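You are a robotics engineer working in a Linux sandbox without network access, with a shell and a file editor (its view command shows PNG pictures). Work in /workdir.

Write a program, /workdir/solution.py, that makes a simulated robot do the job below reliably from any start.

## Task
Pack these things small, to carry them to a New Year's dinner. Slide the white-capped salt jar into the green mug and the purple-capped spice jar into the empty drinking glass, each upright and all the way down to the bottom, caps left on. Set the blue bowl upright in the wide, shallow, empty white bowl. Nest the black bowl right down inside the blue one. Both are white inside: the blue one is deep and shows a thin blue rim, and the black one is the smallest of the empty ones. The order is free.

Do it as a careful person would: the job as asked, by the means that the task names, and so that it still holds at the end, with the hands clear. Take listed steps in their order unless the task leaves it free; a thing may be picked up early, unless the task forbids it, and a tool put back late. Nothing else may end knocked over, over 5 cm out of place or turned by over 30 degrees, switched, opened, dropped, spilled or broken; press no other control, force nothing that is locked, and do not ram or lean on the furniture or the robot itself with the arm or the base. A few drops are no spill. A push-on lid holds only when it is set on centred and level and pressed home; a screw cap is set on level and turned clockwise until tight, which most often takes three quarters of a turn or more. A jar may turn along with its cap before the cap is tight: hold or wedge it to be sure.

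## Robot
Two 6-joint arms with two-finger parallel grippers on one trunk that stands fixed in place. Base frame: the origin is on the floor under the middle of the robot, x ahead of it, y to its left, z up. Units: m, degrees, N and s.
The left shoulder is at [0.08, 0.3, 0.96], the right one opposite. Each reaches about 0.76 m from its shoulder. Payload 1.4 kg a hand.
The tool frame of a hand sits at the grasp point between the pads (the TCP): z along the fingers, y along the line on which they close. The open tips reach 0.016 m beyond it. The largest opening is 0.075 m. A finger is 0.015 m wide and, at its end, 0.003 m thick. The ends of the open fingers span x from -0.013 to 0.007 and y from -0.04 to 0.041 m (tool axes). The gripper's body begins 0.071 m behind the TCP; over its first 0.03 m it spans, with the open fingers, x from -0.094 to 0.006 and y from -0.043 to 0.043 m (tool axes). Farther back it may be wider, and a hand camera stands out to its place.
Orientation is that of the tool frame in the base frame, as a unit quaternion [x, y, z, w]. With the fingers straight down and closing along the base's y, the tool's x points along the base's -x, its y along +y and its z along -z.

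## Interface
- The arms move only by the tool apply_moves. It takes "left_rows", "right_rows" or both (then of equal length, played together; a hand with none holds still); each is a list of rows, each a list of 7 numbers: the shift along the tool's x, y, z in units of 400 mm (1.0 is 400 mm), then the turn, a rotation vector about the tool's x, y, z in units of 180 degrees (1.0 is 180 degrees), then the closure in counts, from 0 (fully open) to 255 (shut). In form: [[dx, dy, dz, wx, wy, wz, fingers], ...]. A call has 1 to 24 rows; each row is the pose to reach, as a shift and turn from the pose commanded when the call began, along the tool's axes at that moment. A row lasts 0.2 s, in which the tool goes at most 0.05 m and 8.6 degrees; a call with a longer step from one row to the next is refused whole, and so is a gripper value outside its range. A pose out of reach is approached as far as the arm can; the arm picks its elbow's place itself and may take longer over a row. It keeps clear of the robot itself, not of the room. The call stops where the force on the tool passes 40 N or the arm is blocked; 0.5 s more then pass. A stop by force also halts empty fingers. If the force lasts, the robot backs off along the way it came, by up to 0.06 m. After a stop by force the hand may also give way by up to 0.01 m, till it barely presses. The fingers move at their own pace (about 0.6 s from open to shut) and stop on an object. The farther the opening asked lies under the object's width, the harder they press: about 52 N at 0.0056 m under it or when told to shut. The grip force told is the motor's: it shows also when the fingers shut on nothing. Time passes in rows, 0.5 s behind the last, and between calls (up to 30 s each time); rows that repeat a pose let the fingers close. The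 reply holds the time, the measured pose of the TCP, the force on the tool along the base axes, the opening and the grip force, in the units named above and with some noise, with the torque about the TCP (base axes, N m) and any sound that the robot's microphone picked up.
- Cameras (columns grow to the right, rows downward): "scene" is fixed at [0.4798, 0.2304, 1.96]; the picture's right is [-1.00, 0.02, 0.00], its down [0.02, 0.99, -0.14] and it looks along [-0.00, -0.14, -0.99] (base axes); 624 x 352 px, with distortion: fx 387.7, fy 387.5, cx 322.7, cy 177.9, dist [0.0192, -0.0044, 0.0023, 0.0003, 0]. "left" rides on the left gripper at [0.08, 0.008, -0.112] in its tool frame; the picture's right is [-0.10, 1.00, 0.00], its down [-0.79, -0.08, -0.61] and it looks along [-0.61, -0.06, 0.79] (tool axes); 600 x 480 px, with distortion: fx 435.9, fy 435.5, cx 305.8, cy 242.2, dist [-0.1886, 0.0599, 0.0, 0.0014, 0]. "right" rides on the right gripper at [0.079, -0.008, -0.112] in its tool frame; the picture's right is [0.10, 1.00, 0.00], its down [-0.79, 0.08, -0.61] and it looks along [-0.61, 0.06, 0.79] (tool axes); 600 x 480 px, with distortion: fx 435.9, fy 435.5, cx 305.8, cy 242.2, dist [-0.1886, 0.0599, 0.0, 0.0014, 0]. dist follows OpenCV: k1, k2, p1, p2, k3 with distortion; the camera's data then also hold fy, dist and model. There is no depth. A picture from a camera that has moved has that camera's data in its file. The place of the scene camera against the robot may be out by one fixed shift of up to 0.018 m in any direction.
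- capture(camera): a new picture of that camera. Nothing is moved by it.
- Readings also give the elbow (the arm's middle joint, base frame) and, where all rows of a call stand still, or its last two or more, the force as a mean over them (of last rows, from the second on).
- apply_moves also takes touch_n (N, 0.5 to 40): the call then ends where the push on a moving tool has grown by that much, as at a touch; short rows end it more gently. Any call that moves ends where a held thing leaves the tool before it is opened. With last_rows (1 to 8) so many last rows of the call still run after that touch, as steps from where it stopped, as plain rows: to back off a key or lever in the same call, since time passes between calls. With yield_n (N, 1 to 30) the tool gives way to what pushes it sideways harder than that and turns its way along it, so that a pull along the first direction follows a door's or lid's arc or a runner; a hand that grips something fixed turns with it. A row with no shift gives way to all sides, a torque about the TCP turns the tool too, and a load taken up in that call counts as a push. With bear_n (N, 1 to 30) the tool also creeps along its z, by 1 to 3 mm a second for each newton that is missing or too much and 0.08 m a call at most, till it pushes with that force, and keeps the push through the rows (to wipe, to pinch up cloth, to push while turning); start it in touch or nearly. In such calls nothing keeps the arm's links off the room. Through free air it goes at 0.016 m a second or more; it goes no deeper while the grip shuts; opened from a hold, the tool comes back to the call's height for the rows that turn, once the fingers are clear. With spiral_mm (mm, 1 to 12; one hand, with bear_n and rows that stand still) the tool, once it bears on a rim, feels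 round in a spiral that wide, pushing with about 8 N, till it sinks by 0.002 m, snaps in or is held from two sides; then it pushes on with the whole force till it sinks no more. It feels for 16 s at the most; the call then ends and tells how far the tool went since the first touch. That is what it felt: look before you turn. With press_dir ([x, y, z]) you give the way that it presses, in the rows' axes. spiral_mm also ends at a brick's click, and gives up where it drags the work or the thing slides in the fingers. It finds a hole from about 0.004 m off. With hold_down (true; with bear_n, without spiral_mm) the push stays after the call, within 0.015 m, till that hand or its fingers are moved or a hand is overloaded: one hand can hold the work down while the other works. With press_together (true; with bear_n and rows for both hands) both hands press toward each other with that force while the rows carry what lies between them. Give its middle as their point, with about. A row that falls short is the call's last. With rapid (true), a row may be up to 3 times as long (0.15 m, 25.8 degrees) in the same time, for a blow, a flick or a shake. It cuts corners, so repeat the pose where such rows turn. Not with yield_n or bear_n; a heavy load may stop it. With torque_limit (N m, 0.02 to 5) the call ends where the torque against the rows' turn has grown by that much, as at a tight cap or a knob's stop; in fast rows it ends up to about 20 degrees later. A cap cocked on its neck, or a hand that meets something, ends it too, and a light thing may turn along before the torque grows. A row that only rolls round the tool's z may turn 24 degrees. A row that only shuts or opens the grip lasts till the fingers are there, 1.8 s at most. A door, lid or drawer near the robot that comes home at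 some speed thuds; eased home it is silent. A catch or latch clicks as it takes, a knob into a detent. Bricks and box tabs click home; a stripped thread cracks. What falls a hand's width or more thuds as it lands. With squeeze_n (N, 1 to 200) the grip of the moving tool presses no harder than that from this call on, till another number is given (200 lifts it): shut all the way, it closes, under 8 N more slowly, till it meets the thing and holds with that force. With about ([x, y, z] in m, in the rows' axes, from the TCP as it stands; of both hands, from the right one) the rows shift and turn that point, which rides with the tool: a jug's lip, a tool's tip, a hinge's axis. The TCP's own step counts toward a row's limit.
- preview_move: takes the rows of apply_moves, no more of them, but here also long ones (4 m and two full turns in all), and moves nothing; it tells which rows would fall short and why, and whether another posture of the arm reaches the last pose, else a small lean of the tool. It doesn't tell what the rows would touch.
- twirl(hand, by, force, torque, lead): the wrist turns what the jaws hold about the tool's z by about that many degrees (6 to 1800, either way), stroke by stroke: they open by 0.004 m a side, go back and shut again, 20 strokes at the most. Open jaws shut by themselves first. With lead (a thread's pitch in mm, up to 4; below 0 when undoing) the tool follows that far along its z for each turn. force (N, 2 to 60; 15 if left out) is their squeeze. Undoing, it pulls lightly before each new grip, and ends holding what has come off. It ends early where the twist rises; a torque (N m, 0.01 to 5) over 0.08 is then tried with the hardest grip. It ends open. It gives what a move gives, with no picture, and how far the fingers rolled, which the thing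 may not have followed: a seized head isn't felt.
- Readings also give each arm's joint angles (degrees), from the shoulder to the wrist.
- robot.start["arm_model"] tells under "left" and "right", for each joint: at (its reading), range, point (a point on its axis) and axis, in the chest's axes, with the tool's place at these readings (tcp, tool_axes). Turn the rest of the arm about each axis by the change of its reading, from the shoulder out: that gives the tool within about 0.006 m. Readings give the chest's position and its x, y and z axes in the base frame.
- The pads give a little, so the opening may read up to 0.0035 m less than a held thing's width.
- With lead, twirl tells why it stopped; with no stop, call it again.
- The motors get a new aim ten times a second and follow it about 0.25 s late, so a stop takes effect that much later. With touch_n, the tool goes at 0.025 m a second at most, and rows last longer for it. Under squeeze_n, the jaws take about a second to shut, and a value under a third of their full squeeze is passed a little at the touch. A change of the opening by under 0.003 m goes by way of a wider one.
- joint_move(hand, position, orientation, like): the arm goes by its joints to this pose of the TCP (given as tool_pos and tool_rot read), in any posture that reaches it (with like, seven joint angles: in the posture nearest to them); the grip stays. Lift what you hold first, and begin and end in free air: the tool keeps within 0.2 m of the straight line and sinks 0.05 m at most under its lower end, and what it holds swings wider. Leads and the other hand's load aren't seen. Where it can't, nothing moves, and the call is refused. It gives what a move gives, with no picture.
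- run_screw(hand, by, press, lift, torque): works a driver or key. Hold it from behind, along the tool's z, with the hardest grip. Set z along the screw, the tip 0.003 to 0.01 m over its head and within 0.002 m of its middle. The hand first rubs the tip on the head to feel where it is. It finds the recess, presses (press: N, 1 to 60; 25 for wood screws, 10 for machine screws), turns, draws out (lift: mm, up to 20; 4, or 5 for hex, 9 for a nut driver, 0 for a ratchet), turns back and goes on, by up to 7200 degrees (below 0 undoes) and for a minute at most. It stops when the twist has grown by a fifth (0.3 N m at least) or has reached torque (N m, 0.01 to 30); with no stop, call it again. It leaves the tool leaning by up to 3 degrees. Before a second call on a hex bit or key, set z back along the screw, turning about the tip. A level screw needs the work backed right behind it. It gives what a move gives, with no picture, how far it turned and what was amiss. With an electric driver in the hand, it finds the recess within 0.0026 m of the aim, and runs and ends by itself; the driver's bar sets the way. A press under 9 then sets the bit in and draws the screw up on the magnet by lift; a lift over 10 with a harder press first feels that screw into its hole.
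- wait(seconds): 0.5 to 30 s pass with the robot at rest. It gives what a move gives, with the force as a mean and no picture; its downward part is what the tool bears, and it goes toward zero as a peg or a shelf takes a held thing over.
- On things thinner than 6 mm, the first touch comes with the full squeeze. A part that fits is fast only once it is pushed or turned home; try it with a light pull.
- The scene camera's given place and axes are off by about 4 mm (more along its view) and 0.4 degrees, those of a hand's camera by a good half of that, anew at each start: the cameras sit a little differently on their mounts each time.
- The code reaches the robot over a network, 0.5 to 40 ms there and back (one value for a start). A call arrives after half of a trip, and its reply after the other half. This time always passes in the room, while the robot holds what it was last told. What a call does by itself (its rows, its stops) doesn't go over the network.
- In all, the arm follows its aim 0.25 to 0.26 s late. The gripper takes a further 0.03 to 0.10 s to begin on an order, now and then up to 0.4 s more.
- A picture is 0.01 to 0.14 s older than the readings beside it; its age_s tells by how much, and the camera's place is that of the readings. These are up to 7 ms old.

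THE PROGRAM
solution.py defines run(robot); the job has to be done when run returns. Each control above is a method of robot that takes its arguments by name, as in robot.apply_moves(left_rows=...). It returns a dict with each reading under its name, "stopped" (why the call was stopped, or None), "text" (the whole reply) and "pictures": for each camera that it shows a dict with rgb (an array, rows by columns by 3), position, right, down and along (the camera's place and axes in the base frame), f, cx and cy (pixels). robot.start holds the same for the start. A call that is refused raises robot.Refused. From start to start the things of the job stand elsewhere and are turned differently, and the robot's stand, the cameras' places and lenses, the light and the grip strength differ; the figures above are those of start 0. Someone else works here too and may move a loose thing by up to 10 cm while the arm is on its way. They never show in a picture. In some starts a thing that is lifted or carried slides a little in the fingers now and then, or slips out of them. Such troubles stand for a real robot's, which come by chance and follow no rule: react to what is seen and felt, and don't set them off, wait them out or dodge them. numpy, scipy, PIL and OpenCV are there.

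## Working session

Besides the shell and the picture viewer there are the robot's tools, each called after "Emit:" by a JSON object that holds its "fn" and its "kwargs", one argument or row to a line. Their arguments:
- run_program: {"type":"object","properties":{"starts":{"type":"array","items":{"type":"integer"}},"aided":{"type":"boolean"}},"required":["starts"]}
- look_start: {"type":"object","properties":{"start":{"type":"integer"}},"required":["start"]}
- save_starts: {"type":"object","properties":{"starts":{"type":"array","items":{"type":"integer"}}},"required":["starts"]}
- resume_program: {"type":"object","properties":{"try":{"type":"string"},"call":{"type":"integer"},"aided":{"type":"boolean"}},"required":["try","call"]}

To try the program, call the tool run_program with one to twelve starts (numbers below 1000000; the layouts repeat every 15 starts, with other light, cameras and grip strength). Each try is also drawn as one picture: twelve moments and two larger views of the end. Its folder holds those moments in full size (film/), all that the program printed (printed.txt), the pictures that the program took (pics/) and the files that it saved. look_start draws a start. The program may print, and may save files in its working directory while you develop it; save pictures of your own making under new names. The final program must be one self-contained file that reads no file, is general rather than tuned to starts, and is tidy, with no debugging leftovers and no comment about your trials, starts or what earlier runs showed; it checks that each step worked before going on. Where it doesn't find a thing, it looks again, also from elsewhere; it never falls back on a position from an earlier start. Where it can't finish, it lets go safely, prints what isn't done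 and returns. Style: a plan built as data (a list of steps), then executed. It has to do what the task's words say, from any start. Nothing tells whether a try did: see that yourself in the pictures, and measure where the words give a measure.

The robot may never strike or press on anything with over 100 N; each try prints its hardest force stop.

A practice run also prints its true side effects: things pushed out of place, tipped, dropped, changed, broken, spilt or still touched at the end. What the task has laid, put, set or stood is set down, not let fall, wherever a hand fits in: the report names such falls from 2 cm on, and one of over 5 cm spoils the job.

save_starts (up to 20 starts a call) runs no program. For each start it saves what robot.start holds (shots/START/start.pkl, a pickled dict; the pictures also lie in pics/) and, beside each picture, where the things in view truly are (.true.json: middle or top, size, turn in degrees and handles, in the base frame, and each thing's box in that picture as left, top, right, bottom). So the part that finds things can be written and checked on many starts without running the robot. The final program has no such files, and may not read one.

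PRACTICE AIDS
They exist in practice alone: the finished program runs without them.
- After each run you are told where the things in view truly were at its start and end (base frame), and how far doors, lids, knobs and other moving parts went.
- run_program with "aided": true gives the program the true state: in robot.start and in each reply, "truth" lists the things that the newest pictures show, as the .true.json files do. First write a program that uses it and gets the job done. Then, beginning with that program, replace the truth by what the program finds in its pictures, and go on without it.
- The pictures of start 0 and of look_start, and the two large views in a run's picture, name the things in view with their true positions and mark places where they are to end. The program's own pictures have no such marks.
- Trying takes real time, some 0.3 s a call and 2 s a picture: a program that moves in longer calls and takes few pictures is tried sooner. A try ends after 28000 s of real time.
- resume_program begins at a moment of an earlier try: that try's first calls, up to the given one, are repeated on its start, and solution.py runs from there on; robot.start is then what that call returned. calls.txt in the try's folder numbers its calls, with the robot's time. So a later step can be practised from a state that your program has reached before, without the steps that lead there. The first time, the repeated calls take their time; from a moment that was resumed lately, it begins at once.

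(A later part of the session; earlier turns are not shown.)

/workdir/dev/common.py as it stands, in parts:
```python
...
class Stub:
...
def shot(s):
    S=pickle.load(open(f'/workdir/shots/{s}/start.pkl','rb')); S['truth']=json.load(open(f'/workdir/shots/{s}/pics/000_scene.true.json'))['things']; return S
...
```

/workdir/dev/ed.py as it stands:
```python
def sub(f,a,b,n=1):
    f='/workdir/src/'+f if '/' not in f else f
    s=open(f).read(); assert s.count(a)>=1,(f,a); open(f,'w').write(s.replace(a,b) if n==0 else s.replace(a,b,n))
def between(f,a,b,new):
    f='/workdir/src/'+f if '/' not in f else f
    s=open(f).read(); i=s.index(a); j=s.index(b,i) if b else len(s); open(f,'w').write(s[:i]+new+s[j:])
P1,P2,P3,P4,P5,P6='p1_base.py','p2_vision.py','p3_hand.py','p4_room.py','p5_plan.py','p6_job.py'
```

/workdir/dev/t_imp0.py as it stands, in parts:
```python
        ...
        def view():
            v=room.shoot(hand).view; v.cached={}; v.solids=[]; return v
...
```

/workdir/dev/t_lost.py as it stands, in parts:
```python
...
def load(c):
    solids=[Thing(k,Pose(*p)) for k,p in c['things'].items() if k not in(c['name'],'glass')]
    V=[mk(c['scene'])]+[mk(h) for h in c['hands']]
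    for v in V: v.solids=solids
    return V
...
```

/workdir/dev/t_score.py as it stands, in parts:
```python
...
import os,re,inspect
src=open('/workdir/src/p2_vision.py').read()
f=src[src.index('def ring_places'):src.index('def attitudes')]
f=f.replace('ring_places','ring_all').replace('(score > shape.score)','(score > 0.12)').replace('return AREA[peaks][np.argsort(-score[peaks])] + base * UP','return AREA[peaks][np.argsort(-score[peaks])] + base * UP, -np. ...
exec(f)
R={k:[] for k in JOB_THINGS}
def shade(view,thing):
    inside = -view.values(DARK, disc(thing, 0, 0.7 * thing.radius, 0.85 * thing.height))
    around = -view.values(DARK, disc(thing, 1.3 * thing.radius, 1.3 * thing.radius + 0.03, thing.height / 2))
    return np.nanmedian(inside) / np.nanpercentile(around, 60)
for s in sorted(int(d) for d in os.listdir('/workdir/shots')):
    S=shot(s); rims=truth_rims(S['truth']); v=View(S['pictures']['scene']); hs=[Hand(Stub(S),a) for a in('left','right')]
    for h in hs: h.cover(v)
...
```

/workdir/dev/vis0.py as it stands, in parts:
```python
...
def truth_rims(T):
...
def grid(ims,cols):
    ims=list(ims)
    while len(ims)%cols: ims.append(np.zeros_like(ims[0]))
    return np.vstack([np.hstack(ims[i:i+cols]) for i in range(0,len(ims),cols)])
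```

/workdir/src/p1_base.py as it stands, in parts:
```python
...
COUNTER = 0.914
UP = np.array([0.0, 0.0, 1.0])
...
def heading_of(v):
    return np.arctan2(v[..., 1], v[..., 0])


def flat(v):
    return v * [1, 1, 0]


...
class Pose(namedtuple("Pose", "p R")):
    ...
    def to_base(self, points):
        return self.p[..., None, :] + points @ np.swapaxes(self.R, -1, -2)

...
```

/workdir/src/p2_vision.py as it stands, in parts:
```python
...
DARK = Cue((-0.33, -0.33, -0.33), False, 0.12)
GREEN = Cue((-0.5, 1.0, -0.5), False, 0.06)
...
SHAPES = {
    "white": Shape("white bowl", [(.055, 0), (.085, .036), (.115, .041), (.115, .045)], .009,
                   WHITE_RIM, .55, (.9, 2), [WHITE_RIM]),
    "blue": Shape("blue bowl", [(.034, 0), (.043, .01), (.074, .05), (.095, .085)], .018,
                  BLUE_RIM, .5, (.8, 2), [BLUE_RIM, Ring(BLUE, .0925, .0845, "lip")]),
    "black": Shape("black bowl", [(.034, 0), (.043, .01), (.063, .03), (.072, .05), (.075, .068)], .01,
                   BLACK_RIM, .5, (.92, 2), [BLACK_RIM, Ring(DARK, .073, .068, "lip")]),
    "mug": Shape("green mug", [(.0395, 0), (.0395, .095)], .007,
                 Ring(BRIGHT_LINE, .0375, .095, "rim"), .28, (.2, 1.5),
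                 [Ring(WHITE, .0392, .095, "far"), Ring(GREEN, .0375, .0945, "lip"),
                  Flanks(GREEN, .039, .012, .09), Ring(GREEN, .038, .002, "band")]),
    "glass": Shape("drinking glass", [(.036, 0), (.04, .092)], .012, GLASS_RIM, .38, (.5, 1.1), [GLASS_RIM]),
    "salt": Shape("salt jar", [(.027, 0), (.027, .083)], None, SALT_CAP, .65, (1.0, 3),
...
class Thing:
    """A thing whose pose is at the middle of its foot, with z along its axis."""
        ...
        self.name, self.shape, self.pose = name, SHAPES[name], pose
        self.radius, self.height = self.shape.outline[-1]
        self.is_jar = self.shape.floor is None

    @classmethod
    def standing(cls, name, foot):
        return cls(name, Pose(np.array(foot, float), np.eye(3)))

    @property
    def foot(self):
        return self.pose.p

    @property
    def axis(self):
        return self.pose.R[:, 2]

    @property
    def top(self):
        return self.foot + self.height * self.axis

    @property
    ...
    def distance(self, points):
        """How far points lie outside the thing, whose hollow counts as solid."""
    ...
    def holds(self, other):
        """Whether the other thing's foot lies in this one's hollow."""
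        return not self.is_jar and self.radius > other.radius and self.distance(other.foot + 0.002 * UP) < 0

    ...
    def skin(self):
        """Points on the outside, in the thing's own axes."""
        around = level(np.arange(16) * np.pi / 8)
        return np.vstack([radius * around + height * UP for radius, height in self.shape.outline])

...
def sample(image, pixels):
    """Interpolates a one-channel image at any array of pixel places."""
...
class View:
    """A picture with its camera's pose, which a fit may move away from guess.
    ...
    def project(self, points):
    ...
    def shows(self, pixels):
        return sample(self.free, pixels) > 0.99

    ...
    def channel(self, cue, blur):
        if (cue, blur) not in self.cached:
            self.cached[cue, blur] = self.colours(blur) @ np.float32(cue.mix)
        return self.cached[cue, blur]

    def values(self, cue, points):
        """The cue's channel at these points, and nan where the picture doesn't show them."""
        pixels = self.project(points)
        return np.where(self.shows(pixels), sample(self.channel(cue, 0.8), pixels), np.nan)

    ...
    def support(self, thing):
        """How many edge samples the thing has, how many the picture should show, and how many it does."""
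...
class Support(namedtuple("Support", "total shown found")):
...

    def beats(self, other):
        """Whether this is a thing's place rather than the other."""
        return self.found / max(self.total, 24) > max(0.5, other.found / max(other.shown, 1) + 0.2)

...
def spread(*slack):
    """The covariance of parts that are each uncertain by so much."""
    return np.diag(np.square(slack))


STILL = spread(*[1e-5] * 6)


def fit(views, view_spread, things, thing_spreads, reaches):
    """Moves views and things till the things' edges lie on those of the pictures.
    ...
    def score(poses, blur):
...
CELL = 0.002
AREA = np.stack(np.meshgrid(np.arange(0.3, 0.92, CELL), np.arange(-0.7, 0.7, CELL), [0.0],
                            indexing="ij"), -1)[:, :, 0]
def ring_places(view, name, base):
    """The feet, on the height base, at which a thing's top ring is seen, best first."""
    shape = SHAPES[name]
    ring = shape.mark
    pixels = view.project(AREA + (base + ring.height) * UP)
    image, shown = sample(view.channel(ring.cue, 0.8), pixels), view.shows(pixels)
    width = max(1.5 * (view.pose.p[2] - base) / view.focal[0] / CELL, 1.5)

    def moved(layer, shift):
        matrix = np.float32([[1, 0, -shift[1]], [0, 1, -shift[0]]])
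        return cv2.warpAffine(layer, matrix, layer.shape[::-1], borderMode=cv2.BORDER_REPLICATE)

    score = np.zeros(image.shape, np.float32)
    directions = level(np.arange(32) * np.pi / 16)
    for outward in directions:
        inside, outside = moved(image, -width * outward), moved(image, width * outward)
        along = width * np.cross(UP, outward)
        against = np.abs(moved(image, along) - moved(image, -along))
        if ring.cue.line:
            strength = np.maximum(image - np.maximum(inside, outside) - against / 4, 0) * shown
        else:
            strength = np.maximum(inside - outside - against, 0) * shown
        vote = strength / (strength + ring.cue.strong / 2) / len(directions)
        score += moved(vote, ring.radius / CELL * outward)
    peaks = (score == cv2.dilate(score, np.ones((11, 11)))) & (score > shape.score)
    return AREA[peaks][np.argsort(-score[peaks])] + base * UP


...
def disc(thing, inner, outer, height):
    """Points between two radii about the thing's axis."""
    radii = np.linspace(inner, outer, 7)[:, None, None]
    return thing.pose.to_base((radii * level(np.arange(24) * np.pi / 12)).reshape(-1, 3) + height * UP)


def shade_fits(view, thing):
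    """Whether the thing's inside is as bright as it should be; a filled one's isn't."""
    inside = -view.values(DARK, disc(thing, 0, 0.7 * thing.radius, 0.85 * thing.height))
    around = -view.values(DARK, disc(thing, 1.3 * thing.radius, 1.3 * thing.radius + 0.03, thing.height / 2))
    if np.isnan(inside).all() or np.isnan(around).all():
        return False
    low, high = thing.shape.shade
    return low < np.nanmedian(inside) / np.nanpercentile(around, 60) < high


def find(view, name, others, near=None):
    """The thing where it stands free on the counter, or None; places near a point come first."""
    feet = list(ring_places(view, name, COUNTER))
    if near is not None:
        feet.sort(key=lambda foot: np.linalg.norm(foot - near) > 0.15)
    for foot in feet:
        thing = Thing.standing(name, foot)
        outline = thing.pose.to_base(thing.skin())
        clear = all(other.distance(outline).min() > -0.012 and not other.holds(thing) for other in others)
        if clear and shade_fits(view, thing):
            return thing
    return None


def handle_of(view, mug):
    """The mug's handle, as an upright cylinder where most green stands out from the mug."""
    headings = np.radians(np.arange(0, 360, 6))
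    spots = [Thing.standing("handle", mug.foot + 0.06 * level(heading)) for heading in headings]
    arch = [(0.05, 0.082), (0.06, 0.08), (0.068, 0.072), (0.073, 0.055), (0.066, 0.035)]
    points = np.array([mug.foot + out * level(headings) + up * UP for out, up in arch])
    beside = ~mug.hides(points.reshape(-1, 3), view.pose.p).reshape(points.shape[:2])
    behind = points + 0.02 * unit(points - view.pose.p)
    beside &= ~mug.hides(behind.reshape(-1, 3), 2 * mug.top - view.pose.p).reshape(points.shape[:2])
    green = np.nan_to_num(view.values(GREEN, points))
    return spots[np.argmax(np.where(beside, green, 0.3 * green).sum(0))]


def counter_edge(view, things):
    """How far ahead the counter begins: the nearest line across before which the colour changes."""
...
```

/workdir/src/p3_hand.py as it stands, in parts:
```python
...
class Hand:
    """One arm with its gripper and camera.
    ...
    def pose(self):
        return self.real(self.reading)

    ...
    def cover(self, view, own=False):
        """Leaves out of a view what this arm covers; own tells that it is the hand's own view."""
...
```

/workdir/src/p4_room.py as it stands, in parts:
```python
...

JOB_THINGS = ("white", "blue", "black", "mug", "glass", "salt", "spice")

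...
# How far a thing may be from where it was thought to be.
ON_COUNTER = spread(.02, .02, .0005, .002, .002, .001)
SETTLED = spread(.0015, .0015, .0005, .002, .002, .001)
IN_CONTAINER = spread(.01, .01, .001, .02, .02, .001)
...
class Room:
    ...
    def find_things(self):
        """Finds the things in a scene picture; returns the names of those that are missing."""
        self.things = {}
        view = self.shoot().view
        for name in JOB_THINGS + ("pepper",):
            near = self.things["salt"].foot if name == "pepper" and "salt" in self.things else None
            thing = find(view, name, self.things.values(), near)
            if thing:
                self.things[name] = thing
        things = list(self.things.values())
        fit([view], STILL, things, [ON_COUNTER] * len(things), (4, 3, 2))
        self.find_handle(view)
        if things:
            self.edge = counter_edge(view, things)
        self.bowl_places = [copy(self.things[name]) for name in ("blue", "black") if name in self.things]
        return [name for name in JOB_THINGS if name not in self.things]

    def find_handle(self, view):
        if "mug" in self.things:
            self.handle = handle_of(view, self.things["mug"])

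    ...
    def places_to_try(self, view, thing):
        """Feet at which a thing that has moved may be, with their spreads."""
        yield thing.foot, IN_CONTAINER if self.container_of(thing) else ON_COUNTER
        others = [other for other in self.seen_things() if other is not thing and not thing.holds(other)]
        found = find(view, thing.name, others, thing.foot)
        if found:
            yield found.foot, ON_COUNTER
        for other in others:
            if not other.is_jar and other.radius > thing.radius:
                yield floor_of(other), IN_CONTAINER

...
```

View /workdir/view/m.png

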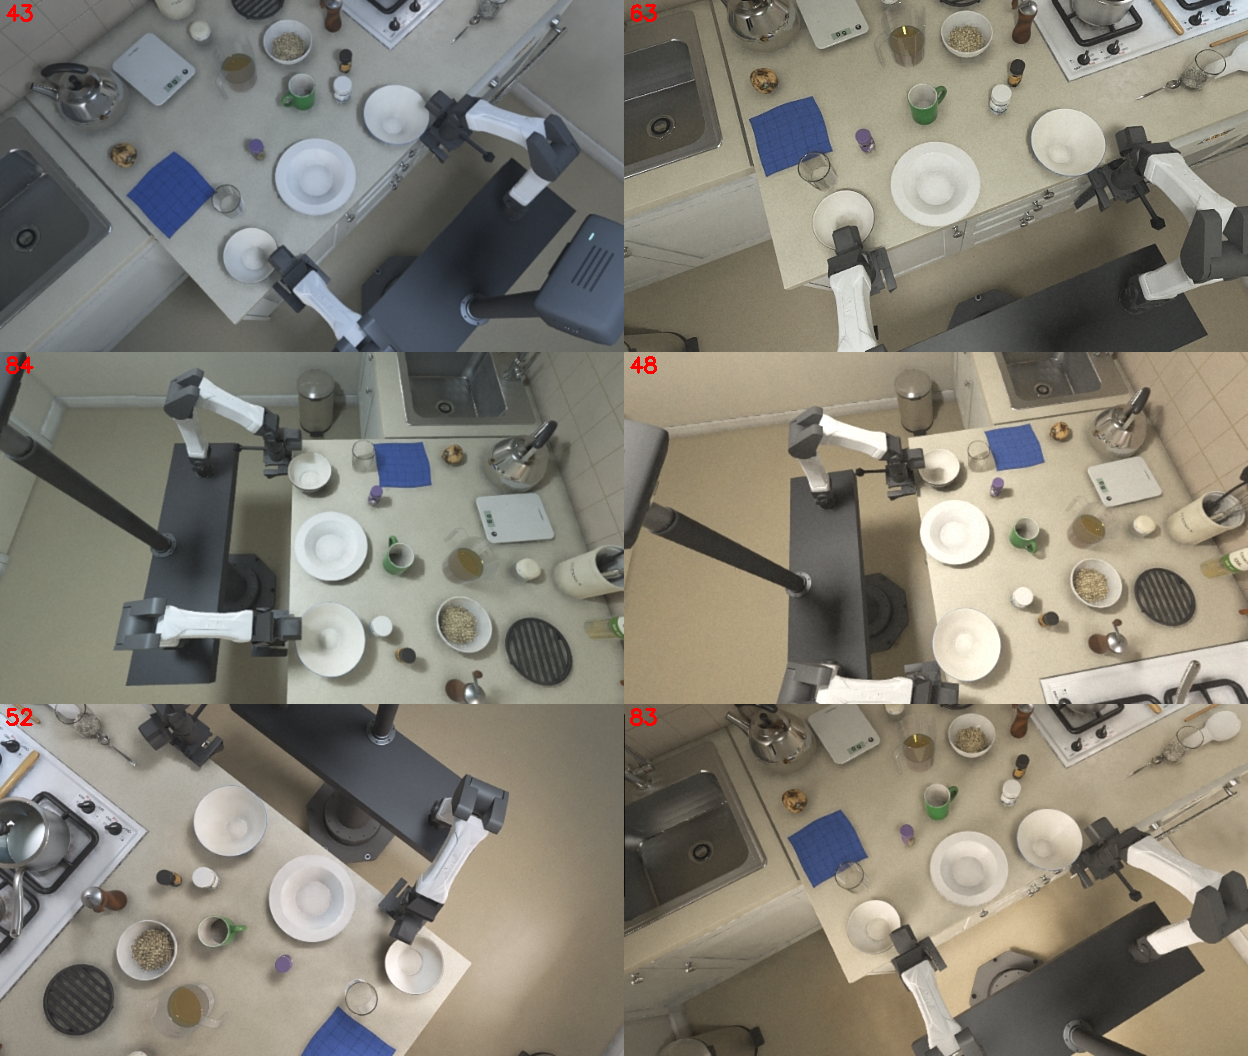

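```bash
cd /workdir && cat > dev/t_glass.py <<'EOF'
exec(open('/workdir/dev/t_score.py').read().split("for s in sorted")[0])
ims=[]
for s in sorted(int(d) for d in os.listdir('/workdir/shots')):
    S=shot(s); rims=truth_rims(S['truth']); v=View(S['pictures']['scene']); hs=[Hand(Stub(S),a) for a in('left','right')]
    for h in hs: h.cover(v)
    F,sc=ring_all(v,'glass',COUNTER); tr=rims['glass'][0]
    rice=[t for t in S['truth'] if t['name']=='rice glass']
    d=np.linalg.norm((F-tr)[:,:2],axis=1); i=np.flatnonzero(d<0.03)[0]
    o=f'{s} true {F[i][:2]} {sc[i]:.2f} {shade(v,Thing.standing("glass",F[i])):.2f}'
    show=[i]
    for j in np.flatnonzero((d>0.03)&(sc>0.3)):
        o+=f' | {F[j][:2]} {sc[j]:.2f} {shade(v,Thing.standing("glass",F[j])):.2f}'
        if sc[j]>0.4: show.append(j)
    if len(o.split('|'))>1: print(o, rice and np.array(rice[0]['centre'][:2]))
    if len(show)>1:
      for j in show[:2]:
        u=v.project(F[j]+0.05*UP).round().astype(int); P=np.pad(v.rgb,((40,40),(40,40),(0,0)))
        im=cv2.resize(P[u[1]+10:u[1]+70,u[0]+10:u[0]+70].astype(np.uint8),None,fx=3,fy=3,interpolation=cv2.INTER_CUBIC)[...,::-1].copy(); cv2.putText(im,str(s),(5,20),0,.7,(0,0,255),2); ims.append(im)
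cv2.imwrite('/workdir/view/m.png',grid(ims[:24],6))
EOF
python3 dev/t_glass.py
```

```text
1 true [0.67 0.51] 0.49 0.85 | [0.74 0.03] 0.31 0.80 []
2 true [0.63 0.28] 0.65 0.89 | [ 0.66 -0.28] 0.31 1.23 []
5 true [0.66 0.43] 0.47 0.88 | [0.77 0.11] 0.37 0.83 [ 0.54 -0.65]
8 true [0.65 0.36] 0.65 0.95 | [0.75 0.02] 0.37 0.92 []
9 true [0.65 0.29] 0.48 0.93 | [ 0.86 -0.28] 0.34 0.85 []
10 true [0.63 0.28] 0.61 0.90 | [ 0.66 -0.29] 0.32 1.25 []
14 true [0.69 0.21] 0.68 0.85 | [ 0.71 -0.23] 0.31 1.24 []
40 true [0.63 0.27] 0.48 0.80 | [ 0.76 -0.08] 0.30 0.80 []
50 true [0.64 0.44] 0.47 0.81 | [ 0.53 -0.63] 0.56 1.10 [ 0.54 -0.65]
76 true [0.68 0.52] 0.49 0.81 | [ 0.56 -0.65] 0.40 0.99 [ 0.54 -0.65]
79 true [0.66 0.29] 0.69 0.90 | [ 0.74 -0.02] 0.30 0.83 []
```

View /workdir/view/m.png

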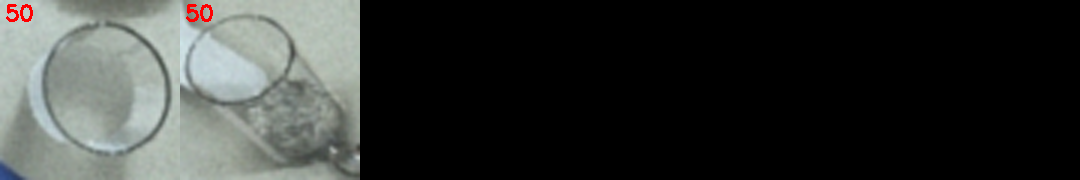

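```bash
cd /workdir && cat > dev/t_glass2.py <<'EOF'
exec(open('/workdir/dev/t_score.py').read().split("for s in sorted")[0])
def grain(v,t,h):
    px=v.project(disc(t,0,0.6*t.radius,h)); ok=v.shows(px)
    if not ok.any(): return np.nan,np.nan
    a=sample(v.channel(DARK,0.6),px)[ok]; b=sample(v.channel(DARK,2.0),px)[ok]
    around = -v.values(DARK, disc(t, 1.3 * t.radius, 1.3 * t.radius + 0.03, t.height / 2))
    return np.median(np.abs(a-b))*100, -np.median(a)/np.nanpercentile(around,60)
def green(v,t):
    pts=np.vstack([disc(t,t.radius,1.8*t.radius,h*t.height) for h in(.3,.8)])
    return np.nanpercentile(v.values(GREEN,pts),92)
G=[];Q=[];M=[];B=[];O=[]
for s in sorted(int(d) for d in os.listdir('/workdir/shots')):
    S=shot(s); rims=truth_rims(S['truth']); v=View(S['pictures']['scene']); hs=[Hand(Stub(S),a) for a in('left','right')]
    for h in hs: h.cover(v)
    F,sc=ring_all(v,'glass',COUNTER); tr=rims['glass'][0]
    d=np.linalg.norm((F-tr)[:,:2],axis=1); i=np.flatnonzero(d<0.03)[0]
    G.append((s,sc[i],*grain(v,Thing.standing('glass',F[i]),.015)))
    for j in np.flatnonzero((d>0.03)&(sc>0.24)):
        (Q if np.linalg.norm(F[j][:2]-[.54,-.65])<0.08 else O).append((s,sc[j],*grain(v,Thing.standing('glass',F[j]),.015),*F[j][:2]))
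    F,sc=ring_all(v,'mug',COUNTER); tr=rims['mug'][0]
    d=np.linalg.norm((F-tr)[:,:2],axis=1); i=np.flatnonzero(d<0.015+0.01)[0]
    g=np.array([green(v,Thing.standing('mug',f)) for f in F])
    f=[j for j in range(len(F)) if j!=i and g[j]>0.05]
    M.append((s,sc[i],g[i],max([sc[j] for j in f]+[0]),max([g[j] for j in range(len(F)) if d[j]>0.15]+[0])))
G=np.array(G); print('glass',np.percentile(G,[0,5,50,95,100],axis=0)); print('rice',np.array(Q)); print('other',np.array(O))
M=np.array(M); print('mug',np.percentile(M,[0,5,50,95,100],axis=0)); print(M[np.argsort(M[:,1]-M[:,3])[:8]])
EOF
python3 dev/t_glass2.py 2>&1 | grep -v Warn
```

```text
glass [[ 0.    0.3   0.44  0.69]
 [ 3.95  0.42  0.52  0.72]
 [44.5   0.58  1.4   0.79]
 [80.05  0.71  4.54  0.88]
 [84.    0.75  5.7   0.98]]
rice [[50.    0.56  1.71  0.73  0.53 -0.63]
 [76.    0.4   3.42  0.76  0.56 -0.65]]
other [[ 0.    0.26  2.71  0.56  0.73  0.1 ]
 [ 0.    0.24  7.78  0.74  0.86 -0.12]
 [ 1.    0.31  2.53  0.57  0.74  0.03]
 [ 1.    0.24  2.9   0.68  0.87 -0.07]
 [ 2.    0.31  1.07  1.24  0.66 -0.28]
 [ 2.    0.26  3.21  0.64  0.85 -0.28]
 [ 2.    0.25 12.05  0.88  0.84 -0.27]
 [ 3.    0.29  5.81  0.67  0.87 -0.18]
 [ 5.    0.37  2.07  0.57  0.77  0.11]
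 [ 6.    0.24  2.8   0.63  0.72  0.02]
 [ 6.    0.24 11.56  0.8   0.87 -0.06]
 [ 7.    0.26  4.46  0.57  0.71  0.02]
 [ 7.    0.25  6.73  0.81  0.82 -0.07]
 [ 8.    0.37  2.23  0.59  0.75  0.02]
 [ 9.    0.34  4.93  0.66  0.86 -0.28]
 [10.    0.32  4.92  1.26  0.66 -0.29]
 [10.    0.27  3.19  0.71  0.87 -0.29]
 [10.    0.24  7.67  0.88  0.84 -0.29]
 [12.    0.28  6.43  0.69  0.86 -0.29]
 [12.    0.27  4.72  0.73  0.86 -0.3 ]
 [12.    0.26 10.15  0.85  0.84 -0.28]
 [12.    0.25  4.62  1.24  0.66 -0.29]
 [14.    0.31  2.91  1.24  0.71 -0.23]
 [15.    0.24  4.36  0.76  0.87 -0.11]
 [16.    0.27  3.27  0.67  0.88 -0.07]
 [17.    0.28  8.81  0.82  0.85 -0.28]
 [17.    0.27  3.89  1.19  0.66 -0.3 ]
 [17.    0.25  5.78  0.69  0.87 -0.29]
 [17.    0.25  4.57  0.51  0.75 -0.16]
 [17.    0.24  2.29  0.48  0.9  -0.47]
 [18.    0.25  5.24  1.23  0.67 -0.19]
 [19.    0.26  4.1   0.74  0.88 -0.15]
 [25.    0.28  1.89  1.22  0.66 -0.29]
 [25.    0.27  4.23  0.69  0.86 -0.28]
 [29.    0.25  4.69  0.73  0.8  -0.1 ]
 [29.    0.24  4.87  1.07  0.7  -0.24]
 [33.    0.27  3.91  0.92  0.67 -0.19]
 [34.    0.25  4.02  0.67  0.74 -0.04]
 [37.    0.28  4.38  0.79  0.82 -0.07]
 [39.    0.3   3.36  0.55  0.76 -0.09]
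 [40.    0.3   1.52  0.51  0.76 -0.08]
 [46.    0.27  3.28  1.31  0.66 -0.1 ]
 [46.    0.26  4.61  0.69  0.86 -0.11]
 [47.    0.28  3.03  0.54  0.75 -0.15]
 [47.    0.28  2.31  1.11  0.67 -0.28]
 [47.    0.25  9.89  0.68  0.87 -0.27]
 [48.    0.25  4.6   1.16  0.66 -0.2 ]
 [48.    0.25  4.63  0.84  0.87 -0.2 ]
 [51.    0.24  3.91  0.68  0.72  0.01]
 [54.    0.26  1.33  0.58  0.75 -0.1 ]
 [54.    0.25  9.14  0.76  0.87 -0.28]
 [55.    0.25  3.28  0.96  0.66 -0.3 ]
 [63.    0.25  6.79  0.96  0.66 -0.19]
 [65.    0.28  3.91  0.65  0.86 -0.07]
 [65.    0.27  4.82  1.28  0.66 -0.09]
 [70.    0.27  2.36  0.8   0.88 -0.27]
 [71.    0.26  4.08  0.74  0.87 -0.06]
 [73.    0.24  6.11  0.8   0.88 -0.15]
 [76.    0.25  4.67  0.61  0.75  0.03]
 [76.    0.24  6.19  0.94  0.68 -0.09]
 [79.    0.3   1.52  0.53  0.74 -0.02]
 [79.    0.27  6.45  0.71  0.87 -0.17]
 [84.    0.24  4.97  0.75  0.85 -0.31]]
mug [[ 0.    0.16  0.05  0.    0.01]
 [ 3.95  0.26  0.06  0.    0.01]
 [44.5   0.38  0.13  0.    0.03]
 [80.05  0.48  0.21  0.13  0.04]
 [84.    0.52  0.24  0.16  0.04]]
[[43.    0.16  0.19  0.    0.01]
 [10.    0.37  0.14  0.16  0.04]
 [ 3.    0.36  0.16  0.14  0.04]
 [18.    0.35  0.16  0.13  0.03]
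 [63.    0.22  0.17  0.    0.02]
 [13.    0.37  0.24  0.14  0.03]
 [73.    0.37  0.22  0.12  0.03]
 [83.    0.25  0.22  0.    0.03]]
```

```bash
cd /workdir && cp -r src dev/src_bak3 && python3 - <<'EOF'
exec(open('dev/ed.py').read())
between(P2,'def ring_places','    shape = SHAPES[name]','''def ring_places(view, name, near):
    """The feet on the counter at which a thing's top ring is seen.

    The clearest come first, except that those far from all the points near come late.
    """
''')
sub(P2,"pixels = view.project(AREA + (base + ring.height) * UP)","pixels = view.project(AREA + ring.height * UP)")
sub(P2,"width = max(1.5 * (view.pose.p[2] - base) / view.focal[0] / CELL, 1.5)","width = max(1.5 * (view.pose.p[2] - COUNTER) / view.focal[0] / CELL, 1.5)")
sub(P2,"np.arange(-0.7, 0.7, CELL), [0.0],","np.arange(-0.7, 0.7, CELL), [COUNTER],")
sub(P2,"    return AREA[peaks][np.argsort(-score[peaks])] + base * UP\n","""    feet = AREA[peaks]
    away = np.min([np.linalg.norm(flat(feet - point), axis=-1) for point in near] or [0], axis=0)
    return feet[np.argsort(1.5 * np.maximum(away - 0.2, 0) - score[peaks])]
""")
between(P2,'def shade_fits','def handle_of','''def looks_right(view, thing):
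    """Whether the thing's inside is as bright as it should be, unlike a filled one's, and a mug is green."""
    inside = -view.values(DARK, disc(thing, 0, 0.7 * thing.radius, 0.85 * thing.height))
    around = -view.values(DARK, disc(thing, 1.3 * thing.radius, 1.3 * thing.radius + 0.03, thing.height / 2))
    if np.isnan(inside).all() or np.isnan(around).all():
        return False
    if thing.name == "mug":
        green = [view.values(GREEN, disc(thing, thing.radius, 0.072, height)) for height in (0.03, 0.075)]
        if np.sum(np.nan_to_num(green) > GREEN.strong) < 8:
            return False
    low, high = thing.shape.shade
    return low < np.nanmedian(inside) / np.nanpercentile(around, 60) < high


def find(view, name, others, near):
    """The thing where it stands free on the counter, if possible near one of some points, or None."""
    for foot in ring_places(view, name, near):
        thing = Thing.standing(name, foot)
        outline = thing.pose.to_base(thing.skin())
        clear = all(other.distance(outline).min() > -0.012 and not other.holds(thing) for other in others)
        if clear and looks_right(view, thing):
            return thing
    return None


''')
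sub(P2,'"rim"), .28, (.2, 1.5)','"rim"), .12, (.2, 1.5)')
sub(P2,'GLASS_RIM, .38, (.5, 1.1)','GLASS_RIM, .28, (.5, 1.18)')
sub(P2,'BLACK_RIM, .5, (.92, 2)','BLACK_RIM, .43, (.85, 2)')
sub(P2,'BLUE_RIM, .5, (.8, 2)','BLUE_RIM, .45, (.78, 2)')
sub(P4,'''            near = self.things["salt"].foot if name == "pepper" and "salt" in self.things else None
            thing = find(view, name, self.things.values(), near)
''','''            thing = find(view, name, self.things.values(), [other.foot for other in self.things.values()])
''')
sub(P4,"found = find(view, thing.name, others, thing.foot)","found = find(view, thing.name, others, [thing.foot])")
sub(P4,'JOB_THINGS = ("white", "blue", "black", "mug", "glass", "salt", "spice")','JOB_THINGS = ("white", "blue", "black", "salt", "spice", "mug", "glass")')
EOF
cat > dev/t_det.py <<'EOF'
exec(open('/workdir/dev/common.py').read())
import os
for s in [int(a) for a in sys.argv[1:]] or sorted(int(d) for d in os.listdir('/workdir/shots')):
    S=shot(s); rims=truth_rims(S['truth']); v=View(S['pictures']['scene']); hs=[Hand(Stub(S),a) for a in('left','right')]
    for h in hs: h.cover(v)
    T={}; o=''
    for k in JOB_THINGS+('pepper',):
        t=find(v,k,T.values(),[x.foot for x in T.values()])
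        if t is None: o+=f' NO-{k}'; continue
        T[k]=t
    fit([v],STILL,list(T.values()),[ON_COUNTER]*len(T),(4,3,2))
    P=[t for t in S['truth'] if t['name'].startswith('black pepper')]
    if P and 'pepper' in T and np.linalg.norm(T['pepper'].foot[:2]-P[0]['centre'][:2])>0.04: o+=' BAD-pepper'
    d=np.array([t.top-rims[k][0] for k,t in T.items() if k in rims]); m=np.median(d,0)
    h=handle_of(v,T['mug']); tm=[t for t in S['truth'] if t['name']=='mug'][0]
    dh=np.degrees(heading_of(h.foot-T['mug'].foot)-heading_of(np.array(tm['handles'][0])-rims['mug'][0])); dh=(dh+180)%360-180
    green=np.sum(np.nan_to_num([v.values(GREEN, disc(T['mug'], .0395, 0.072, height)) for height in (0.03, 0.075)])>GREEN.strong)
    if o or np.abs(d-m).max()>0.005 or abs(dh)>15 or green<20: print(s,'shift',m*1e3,'max',(np.abs(d-m).max()*1e3).round(1),'handle',dh.round(),'green',green,'edge',round(counter_edge(v,list(T.values()))-m[0],3),o)
EOF
time python3 dev/t_det.py
```

```text
1 shift [11.3   4.28  0.  ] max 1.8 handle 1.0 green 63 edge 0.397  BAD-pepper
2 shift [-5.3   6.73  0.  ] max 5.7 handle -4.0 green 59 edge 0.397 
3 shift [9.24 7.1  0.  ] max 6.1 handle 4.0 green 85 edge 0.396 
4 shift [6.98 0.6  0.01] max 6.1 handle -3.0 green 40 edge 0.396  BAD-pepper
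5 shift [12.95  0.07  0.  ] max 3.7 handle -2.0 green 76 edge 0.397  BAD-pepper
6 shift [4.28 1.76 0.  ] max 3.1 handle -1.0 green 57 edge 0.397  BAD-pepper
7 shift [ 1.11 -0.33  0.01] max 6.7 handle 2.0 green 53 edge 0.346 
8 shift [-7.93  1.66  0.  ] max 2.8 handle 2.0 green 75 edge 0.399  BAD-pepper
10 shift [ 2.2  -4.71  0.  ] max 6.6 handle -4.0 green 63 edge 0.396 
11 shift [8.43 4.61 0.  ] max 2.7 handle -1.0 green 33 edge 0.4  BAD-pepper
13 shift [ 0.74 -0.24  0.  ] max 3.6 handle -0.0 green 73 edge 0.399  BAD-pepper
14 shift [ 5.44 16.08  0.  ] max 6.4 handle -3.0 green 59 edge 0.447 
15 shift [ 1.29 -0.16  0.01] max 5.7 handle -1.0 green 50 edge 0.204  BAD-pepper
16 shift [14.98 16.53  0.  ] max 5.2 handle 1.0 green 51 edge 0.398 
17 shift [ 4.49 -8.56  0.01] max 5.1 handle 2.0 green 61 edge 0.396 
19 shift [0.45 0.14 0.  ] max 2.9 handle 3.0 green 88 edge 0.397  BAD-pepper
25 shift [0.88 3.24 0.  ] max 5.8 handle -4.0 green 64 edge 0.398 
26 shift [ 9.45 -4.13  0.  ] max 3.8 handle -1.0 green 31 edge 0.4  BAD-pepper
27 shift [-0.01 -7.15  0.01] max 4.6 handle -0.0 green 30 edge 0.396  BAD-pepper
29 shift [-3.32 -2.08  0.  ] max 5.6 handle -3.0 green 74 edge 0.446 
30 shift [-16.14   0.54   0.  ] max 3.9 handle -1.0 green 79 edge 0.397  BAD-pepper
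31 shift [  4.97 -10.5    0.  ] max 5.5 handle 1.0 green 36 edge 0.395  NO-pepper
32 shift [ 5.37 10.77  0.  ] max 2.9 handle -4.0 green 68 edge 0.397  BAD-pepper
33 shift [14.58  1.71  0.01] max 2.5 handle -2.0 green 87 edge 0.399  BAD-pepper
34 shift [ 4.79 -9.55  0.  ] max 4.1 handle -3.0 green 82 edge 0.399  BAD-pepper
35 shift [-10.02   3.89   0.01] max 4.4 handle -2.0 green 39 edge 0.396  BAD-pepper
36 shift [11.9  -7.1   0.01] max 4.2 handle -1.0 green 88 edge 0.399  BAD-pepper
37 shift [ -1.82 -14.54   0.02] max 7.4 handle 2.0 green 53 edge 0.346  BAD-pepper
38 shift [-1.5  -2.82  0.  ] max 3.7 handle 2.0 green 89 edge 0.377  BAD-pepper
39 shift [7.7  9.83 0.  ] max 8.9 handle 1.0 green 51 edge 0.398 
41 shift [-4.15 -6.68  0.  ] max 2.3 handle -1.0 green 31 edge 0.4  BAD-pepper
42 shift [ 1.5  -7.89  0.02] max 6.8 handle -0.0 green 73 edge 0.396 
43 shift [-8.4 -6.9 -0. ] max 3.1 handle -0.0 green 97 edge 0.4  BAD-pepper
44 shift [16.92  0.97  0.  ] max 6.7 handle 3.0 green 70 edge 0.447 
45 shift [5.47 5.53 0.  ] max 2.7 handle -1.0 green 47 edge 0.395  BAD-pepper
47 shift [11.64  7.52  0.01] max 5.4 handle 2.0 green 54 edge 0.396  BAD-pepper
49 shift [-1.4   0.72  0.  ] max 1.6 handle 3.0 green 78 edge 0.399  BAD-pepper
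51 shift [-1.24 -8.11  0.  ] max 3.1 handle -1.0 green 68 edge 0.397  BAD-pepper
52 shift [0.99 6.92 0.01] max 8.7 handle 2.0 green 43 edge 0.345 
53 shift [0.66 7.31 0.01] max 4.7 handle 2.0 green 46 edge 0.392  BAD-pepper
54 shift [  4.21 -13.5    0.  ] max 5.8 handle 1.0 green 46 edge 0.4  BAD-pepper
55 shift [ 1.44 -6.05  0.01] max 5.9 handle 2.0 green 70 edge 0.398  BAD-pepper
56 shift [-6.34 -7.59  0.  ] max 3.9 handle -1.0 green 31 edge 0.4  BAD-pepper
57 shift [ 9.37 -0.57  0.  ] max 1.2 handle -0.0 green 35 edge 0.4  BAD-pepper
58 shift [ 3.86  6.3  -0.  ] max 2.0 handle -0.0 green 91 edge 0.397  BAD-pepper
60 shift [  4.83 -15.76   0.  ] max 3.7 handle -1.0 green 85 edge 0.397  BAD-pepper
61 shift [ 8.86 -1.12  0.01] max 4.2 handle 1.0 green 107 edge 0.396  BAD-pepper
62 shift [-4.64  5.1  -0.  ] max 458.7 handle -4.0 green 28 edge 0.402 
64 shift [ 1.92 -0.22  0.  ] max 2.3 handle 3.0 green 61 edge 0.398  BAD-pepper
66 shift [-1.45 -0.05  0.  ] max 2.2 handle -1.0 green 63 edge 0.393  BAD-pepper
68 shift [  0.58 -10.45   0.  ] max 4.1 handle 2.0 green 57 edge 0.396  BAD-pepper
69 shift [ 4.21 -5.24  0.01] max 4.6 handle 1.0 green 43 edge 0.398  BAD-pepper
70 shift [-2.28 14.51  0.  ] max 7.6 handle -4.0 green 42 edge 0.392 
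71 shift [1.26 1.47 0.  ] max 1.9 handle -1.0 green 37 edge 0.398  BAD-pepper
73 shift [0.18 0.32 0.01] max 5.9 handle -0.0 green 66 edge 0.395  BAD-pepper
75 shift [-7.34 -5.74  0.  ] max 2.1 handle -1.0 green 83 edge 0.394  BAD-pepper
76 shift [18.6   5.86  0.  ] max 4.5 handle 1.0 green 93 edge 0.398  BAD-pepper
77 shift [ -1.8  -10.18   0.  ] max 7.5 handle 2.0 green 31 edge 0.397  BAD-pepper
78 shift [-7.9   6.79 -0.  ] max 136.0 handle 4.0 green 48 edge 0.393 
79 shift [ 9.68 13.07  0.01] max 3.7 handle -3.0 green 54 edge 0.398  BAD-pepper
81 shift [ 9.95 -5.55  0.01] max 7.1 handle -1.0 green 87 edge 0.395  BAD-pepper
83 shift [ 9.08 -9.01  0.  ] max 1.8 handle 2.0 green 93 edge 0.368  BAD-pepper
real	1m43.498s
user	2m9.333s
sys	0m22.379s
```

```bash
cd /workdir && cat > dev/t_pep.py <<'EOF'
exec(open('/workdir/dev/t_score.py').read().split("src=open")[0])
src=open('/workdir/src/p2_vision.py').read()
f=src[src.index('def ring_places'):src.index('def attitudes')]
f=f.replace('ring_places','ring_all').replace("    feet = AREA[peaks]","    return AREA[peaks],score[peaks]\n    feet = AREA[peaks]")
exec(f)
def shade(view,thing):
    inside = -view.values(DARK, disc(thing, 0, 0.7 * thing.radius, 0.85 * thing.height))
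    around = -view.values(DARK, disc(thing, 1.3 * thing.radius, 1.3 * thing.radius + 0.03, thing.height / 2))
    return np.nanmedian(inside) / np.nanpercentile(around, 60)
for s in (1,4,5,6,8,11,15,31,62,78):
    S=shot(s); rims=truth_rims(S['truth']); v=View(S['pictures']['scene']); hs=[Hand(Stub(S),a) for a in('left','right')]
    for h in hs: h.cover(v)
    T={}
    for k in JOB_THINGS+('pepper',):
        t=find(v,k,T.values(),[x.foot for x in T.values()])
        if t: T[k]=t
        if t and k in rims and np.linalg.norm((t.foot-rims[k][0])[:2])>0.04:
            F,sc=ring_all(v,k,[]); print(s,'WRONG',k,t.foot,rims[k][0],[(f[:2],round(float(c),2),round(float(shade(v,Thing.standing(k,f))),2)) for f,c in zip(F,sc)])
    P=[t for t in S['truth'] if t['name'].startswith('black pepper')]
    F,sc=ring_all(v,'pepper',[])
    print(s,'salt',T['salt'].foot[:2],'pepper',P and np.array(P[0]['centre'][:2]),[(f[:2],round(float(c),2),round(float(shade(v,Thing.standing('pepper',f))),2)) for f,c in zip(F,sc) if looks_right(v,Thing.standing('pepper',f))])
EOF
python3 dev/t_pep.py 2>&1 | sed 's/array//g'
```

```text
1 salt [ 0.68 -0.09] pepper [ 0.72 -0.17] [(([ 0.71, -0.44]), 0.86, 0.32), (([ 0.71, -0.35]), 0.82, 0.3), (([ 0.74, -0.16]), 0.69, 0.37)]
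4 salt [ 0.67 -0.19] pepper [ 0.72 -0.27] [(([ 0.72, -0.45]), 0.8, 0.25), (([ 0.73, -0.27]), 0.64, 0.37)]
5 salt [ 0.68 -0.09] pepper [ 0.72 -0.17] [(([ 0.7 , -0.44]), 0.83, 0.31), (([ 0.71, -0.35]), 0.8, 0.29), (([ 0.74, -0.17]), 0.65, 0.37)]
6 salt [ 0.67 -0.09] pepper [ 0.72 -0.17] [(([ 0.7 , -0.34]), 0.82, 0.31), (([ 0.73, -0.16]), 0.65, 0.37)]
8 salt [ 0.66 -0.19] pepper [ 0.72 -0.27] [(([ 0.69, -0.54]), 0.81, 0.33), (([ 0.69, -0.44]), 0.81, 0.28), (([ 0.72, -0.27]), 0.64, 0.36)]
11 salt [ 0.67 -0.09] pepper [ 0.72 -0.17] [(([ 0.71, -0.44]), 0.8, 0.26), (([ 0.71, -0.35]), 0.81, 0.26), (([ 0.73, -0.16]), 0.64, 0.36)]
15 salt [ 0.67 -0.14] pepper [ 0.72 -0.21] [(([ 0.71, -0.48]), 0.77, 0.34), (([ 0.71, -0.39]), 0.79, 0.27), (([ 0.73, -0.21]), 0.62, 0.41)]
31 salt [ 0.67 -0.1 ] pepper [] []
62 WRONG black [ 0.65 -0.24  0.91] [0.47 0.21 0.98] [(([ 0.45, -0.1 ]), 0.46, 0.85), (([0.46, 0.23]), 0.62, 1.28), (([ 0.53, -0.13]), 0.54, 1.16), (([ 0.54, -0.08]), 0.55, 1.17), (([ 0.54, -0.1 ]), 0.55, 1.18), (([ 0.65, -0.24]), 0.46, 1.05)]
62 salt [ 0.66 -0.28] pepper [ 0.72 -0.36] [(([ 0.72, -0.36]), 0.82, 0.39)]
78 WRONG black [0.62 0.4  0.91] [0.49 0.3  0.98] [(([0.49, 0.31]), 0.56, 0.76), (([0.53, 0.03]), 0.52, 1.08), (([0.55, 0.05]), 0.47, 1.14), (([0.62, 0.4 ]), 0.46, 1.11)]
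78 salt [ 0.66 -0.19] pepper [ 0.72 -0.27] [(([0.71, 0.01]), 0.69, 0.37), (([ 0.72, -0.26]), 0.87, 0.37)]
```

```bash
cd /workdir && python3 - <<'EOF'
exec(open('dev/ed.py').read())
between(P2,'def ring_places','    shape = SHAPES[name]','''def ring_places(view, name, near):
    """The feet on the counter at which a thing's top ring is seen, best first; near may be a point to prefer."""
''')
between(P2,"    feet = AREA[peaks]\n","def attitudes",'''    if near is not None:
        score += 0.25 * (np.linalg.norm(flat(AREA - near), axis=-1) < 0.08 + 4 * ring.radius)
    return AREA[peaks][np.argsort(-score[peaks])]


''')
sub(P2,"if possible near one of some points, or None","if possible near a point, or None")
sub(P2,'BLACK_RIM, .43, (.85, 2)','BLACK_RIM, .43, (.74, 2)')
sub(P4,'''            thing = find(view, name, self.things.values(), [other.foot for other in self.things.values()])
''','''            neighbour = self.things.get(NEIGHBOURS.get(name))
            thing = find(view, name, self.things.values(), neighbour and neighbour.foot)
''')
sub(P4,"found = find(view, thing.name, others, [thing.foot])","found = find(view, thing.name, others, thing.foot)")
sub(P4,'"spice", "mug", "glass")\n','''"spice", "mug", "glass")
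# Of things that look alike, the one beside this neighbour is meant.
NEIGHBOURS = {"glass": "spice", "pepper": "salt"}
''')
sub('/workdir/dev/t_det.py',"[x.foot for x in T.values()]","T.get(NEIGHBOURS.get(k)) and T[NEIGHBOURS[k]].foot")
sub('/workdir/dev/t_det.py',"max()>0.005","max()>0.009")
sub('/workdir/dev/t_det.py',"or green<20:","or green<20 or not .33<counter_edge(v,list(T.values()))-m[0]<.46:")
EOF
time python3 dev/t_det.py
```

```text
1 shift [11.3   3.69 -0.  ] max 483.9 handle 1.0 green 63 edge 0.397 
31 shift [  4.97 -10.5    0.  ] max 5.5 handle 1.0 green 36 edge 0.395  NO-pepper
52 shift [2.45 1.95 0.  ] max 922.2 handle 2.0 green 43 edge 0.343 
68 shift [  0.58 -10.45   0.  ] max 4.1 handle 2.0 green 57 edge 0.398  BAD-pepper
83 shift [ 9.42 -9.94  0.  ] max 537.1 handle 2.0 green 93 edge 0.396 
real	1m49.785s
user	2m18.785s
sys	0m23.328s
```

```bash
cd /workdir && sed -i 's/for s in (1,4,5,6,8,11,15,31,62,78)/for s in (1,52,68,83)/; s/\[x.foot for x in T.values()\]/T.get(NEIGHBOURS.get(k)) and T[NEIGHBOURS[k]].foot/; s/f=f.replace(.ring_places.,.ring_all.).*/f=f.replace("ring_places","ring_all").replace("    if near is not","    return AREA[peaks],score[peaks]\\n    if near is not")/' dev/t_pep.py && python3 dev/t_pep.py 2>&1 | sed 's/array//g'
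```

```text
1 WRONG glass [0.74 0.03 0.91] [0.66 0.51 1.01] [(([0.67, 0.51]), 0.49, 0.85), (([0.74, 0.03]), 0.31, 0.8)]
1 salt [ 0.68 -0.09] pepper [ 0.72 -0.17] [(([ 0.71, -0.44]), 0.86, 0.32), (([ 0.71, -0.35]), 0.82, 0.3), (([ 0.74, -0.16]), 0.69, 0.37)]
52 WRONG black [ 0.79 -0.46  0.91] [0.45 0.47 0.98] [(([0.45, 0.47]), 0.45, 1.01), (([ 0.68, -0.57]), 0.45, 1.2), (([ 0.79, -0.46]), 0.5, 0.75)]
52 salt [ 0.61 -0.09] pepper [] [(([ 0.66, -0.44]), 0.8, 0.3), (([ 0.66, -0.35]), 0.81, 0.27), (([ 0.68, -0.17]), 0.66, 0.39)]
68 salt [ 0.66 -0.2 ] pepper [ 0.72 -0.27] [(([ 0.71, -0.52]), 0.76, 0.36), (([ 0.71, -0.43]), 0.77, 0.34), (([ 0.71, -0.22]), 0.67, 0.38), (([ 0.72, -0.27]), 0.63, 0.32), (([0.73, 0.02]), 0.67, 0.38)]
83 WRONG black [ 0.9  -0.19  0.91] [0.5  0.36 0.98] [(([0.51, 0.35]), 0.46, 1.03), (([ 0.9 , -0.19]), 0.48, 0.8)]
83 salt [ 0.67 -0.2 ] pepper [ 0.72 -0.27] [(([ 0.69, -0.54]), 0.79, 0.39), (([ 0.69, -0.44]), 0.78, 0.33), (([ 0.74, -0.28]), 0.68, 0.37)]
```

```bash
cd /workdir && python3 - <<'EOF'
exec(open('dev/ed.py').read())
between(P2,'def ring_places','    shape = SHAPES[name]','''def ring_places(view, name):
    """The feet on the counter at which a thing's top ring is seen, and how clearly."""
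''')
between(P2,"    if near is not None:\n        score +=","def attitudes",'''    return AREA[peaks], score[peaks]


''')
between(P2,'def find(view','def handle_of','''def sightings(view, name, others, near=None):
    """The likeliest places, as things, at which a thing stands free on the counter; those near a point count more."""
    feet, scores = ring_places(view, name)
    if near is not None:
        scores -= 0.1 * np.maximum(np.linalg.norm(flat(feet - near), axis=-1) / SHAPES[name].mark.radius - 6, 0)
    options = []
    for index in np.argsort(-scores):
        thing = Thing.standing(name, feet[index])
        outline = thing.pose.to_base(thing.skin())
        clear = all(other.distance(outline).min() > -0.012 and not other.holds(thing) for other in others)
        if clear and len(options) < 3 and looks_right(view, thing):
            fit([view], STILL, [thing], [ON_COUNTER], (4, 3, 2))
            options.append((scores[index] + view.support(thing).worth, thing))
    return [thing for _, thing in sorted(options, key=lambda option: -option[0])]


''')
sub(P2,'''    def beats(self, other):''','''    @property
    def worth(self):
        return self.found / (self.shown + 25)

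    def beats(self, other):''')
sub(P2,"STILL = spread(*[1e-5] * 6)\n","STILL = spread(*[1e-5] * 6)\nON_COUNTER = spread(.02, .02, .0005, .002, .002, .001)\n")
sub(P4,"ON_COUNTER = spread(.02, .02, .0005, .002, .002, .001)\n","")
sub(P2,'BLACK_RIM, .43, (.74, 2)','BLACK_RIM, .43, (.85, 2)')
between(P4,"            thing = find(view, name, self.things.values(), neighbour","        self.find_handle(view)",'''            for thing in sightings(view, name, self.things.values(), neighbour and neighbour.foot)[:1]:
                self.things[name] = thing
        things = list(self.things.values())
''')
sub(P4,'''        found = find(view, thing.name, others, thing.foot)
        if found:
''','''        for found in sightings(view, thing.name, others, thing.foot):
''')
sub('/workdir/dev/t_det.py',"t=find(v,k,T.values(),T.get(NEIGHBOURS.get(k)) and T[NEIGHBOURS[k]].foot)","t=(sightings(v,k,T.values(),T.get(NEIGHBOURS.get(k)) and T[NEIGHBOURS[k]].foot)+[None])[0]")
EOF
time python3 dev/t_det.py
```

```text
31 shift [  4.97 -10.49   0.  ] max 5.5 handle 1.0 green 36 edge 0.395  NO-pepper
78 shift [-7.91  6.76 -0.  ] max 136.1 handle 4.0 green 48 edge 0.393 
real	1m58.282s
user	2m24.886s
sys	0m23.783s
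```

```bash
cd /workdir && cat dev/t_plan.py; python3 - <<'EOF'
exec(open('/workdir/dev/common.py').read())
S=shot(0); h=Hand(Stub(S),'left'); c=h.chain
print(np.degrees(c.limits),c.base,c.offset,c.upper,c.fore,c.link,c.crossing)
C=pickle.load(open('/tmp/lost.pkl','rb'))
for x in C: print(x['run'],x['name'],np.round(x['near'],2),np.round(x['truth'][0],3),x['truth'][1:])
EOF
```

```text
exec(open('/workdir/dev/common.py').read())
def world(s):
    S=shot(s); r=Room(Stub(S))
    for k,(c,_) in truth_rims(S['truth']).items(): r.things[k]=Thing.standing(k,[c[0],c[1],COUNTER])
    m=[t for t in S['truth'] if t['name']=='mug'][0]; r.handle=Thing.standing('handle',r.things['mug'].foot+0.06*level(np.radians(m['yaw'])))
    r.things['pepper']=Thing.standing('pepper',r.things['salt'].foot+[.06,-.075,0]); r.edge=r.things['salt'].foot[0]-0.265
    r.bowl_places=[copy(r.things[k]) for k in('blue','black')]; return r
def pitch(h): return np.degrees(np.arccos(-h.R[2,2]))
if __name__=='__main__':
  for s in map(int,sys.argv[1:]):
    r=world(s); o=''; t0=time.time()
    for a,b in(('spice','glass'),('blue','white'),('black','blue'),('salt','mug')):
        for leg in range(2):
            t=r.things[a]; m=next_move(r,t,r.things[b]); o+=f" | {a} {m.hand.side[0]} {m.merit*1e3:.0f}"+(f" p{pitch(m.hold):.0f} h{hang(t,m.hold,m.container)*1e3:.0f}" if t.is_jar else '')+('' if m.container else f' via{m.foot[:2]}')
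            r.things[a]=Thing.standing(a,m.foot)
            if m.container: break
    print(s,o,f'{time.time()-t0:.0f}s',flush=True)
[[-120.    120.  ]
 [ -87.99  118.01]
 [ -11.78  161.22]
 [ -74.24  101.76]
 [ -88.     88.  ]
 [-117.48  118.52]] [0.06 0.3  0.96] 0.020000249998437525 0.2639800560648475 0.252189313810082 0.07400160853146168 [-0.04  0.   -0.17]
012_start15 spice [0.65 0.34 1.06] [0.64 0.34 0.97] (0,)
012_start15 black [0.56 0.22 1.05] [0.54 0.25 0.95] (6,)
012_start15 blue [ 0.54 -0.    1.04] [ 0.43 -0.07  0.97] (54,)
012_start16 spice [0.7  0.45 1.01] [0.65 0.42 0.93] (90,)
012_start16 salt [ 0.67 -0.07  1.05] [ 0.76 -0.07  0.94] (90,)
012_start16 black [0.58 0.08 1.02] [0.51 0.18 0.95] (0,)
012_start16 blue [0.55 0.01 1.02] [0.52 0.   0.96] (7,)
012_start17 spice [0.69 0.2  1.03] [0.62 0.19 0.93] (90,)
012_start17 salt [ 0.63 -0.17  1.34] [  7.88 -45.11 -59.97] (28,)
012_start17 black [0.57 0.05 1.  ] [0.52 0.07 0.95] (1,)
012_start17 blue [ 0.54 -0.18  1.04] [ 0.47 -0.27  0.97] (50,)
012_start18 spice [0.66 0.25 1.07] [0.73 0.23 0.93] (90,)
012_start18 salt [ 0.7  -0.11  1.01] [ 0.68 -0.16  0.95] (0,)
012_start18 blue [ 0.55 -0.14  1.01] [ 0.53 -0.18  0.97] (39,)
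012_start19 spice [0.66 0.28 1.03] [0.65 0.26 0.97] (0,)
012_start19 salt [ 0.64 -0.15  1.2 ] [ 0.71 -0.18  0.94] (90,)
012_start19 blue [ 0.56 -0.08  1.02] [ 0.49 -0.14  0.96] (0,)
012_start21 spice [0.67 0.33 1.06] [0.69 0.32 0.96] (0,)
012_start21 salt [ 0.67 -0.08  1.07] [ 0.73 -0.1   0.94] (90,)
012_start21 black [ 0.56 -0.03  0.98] [0.56 0.02 0.95] (1,)
012_start21 blue [ 0.52 -0.12  1.05] [ 0.51 -0.13  0.96] (1,)
```

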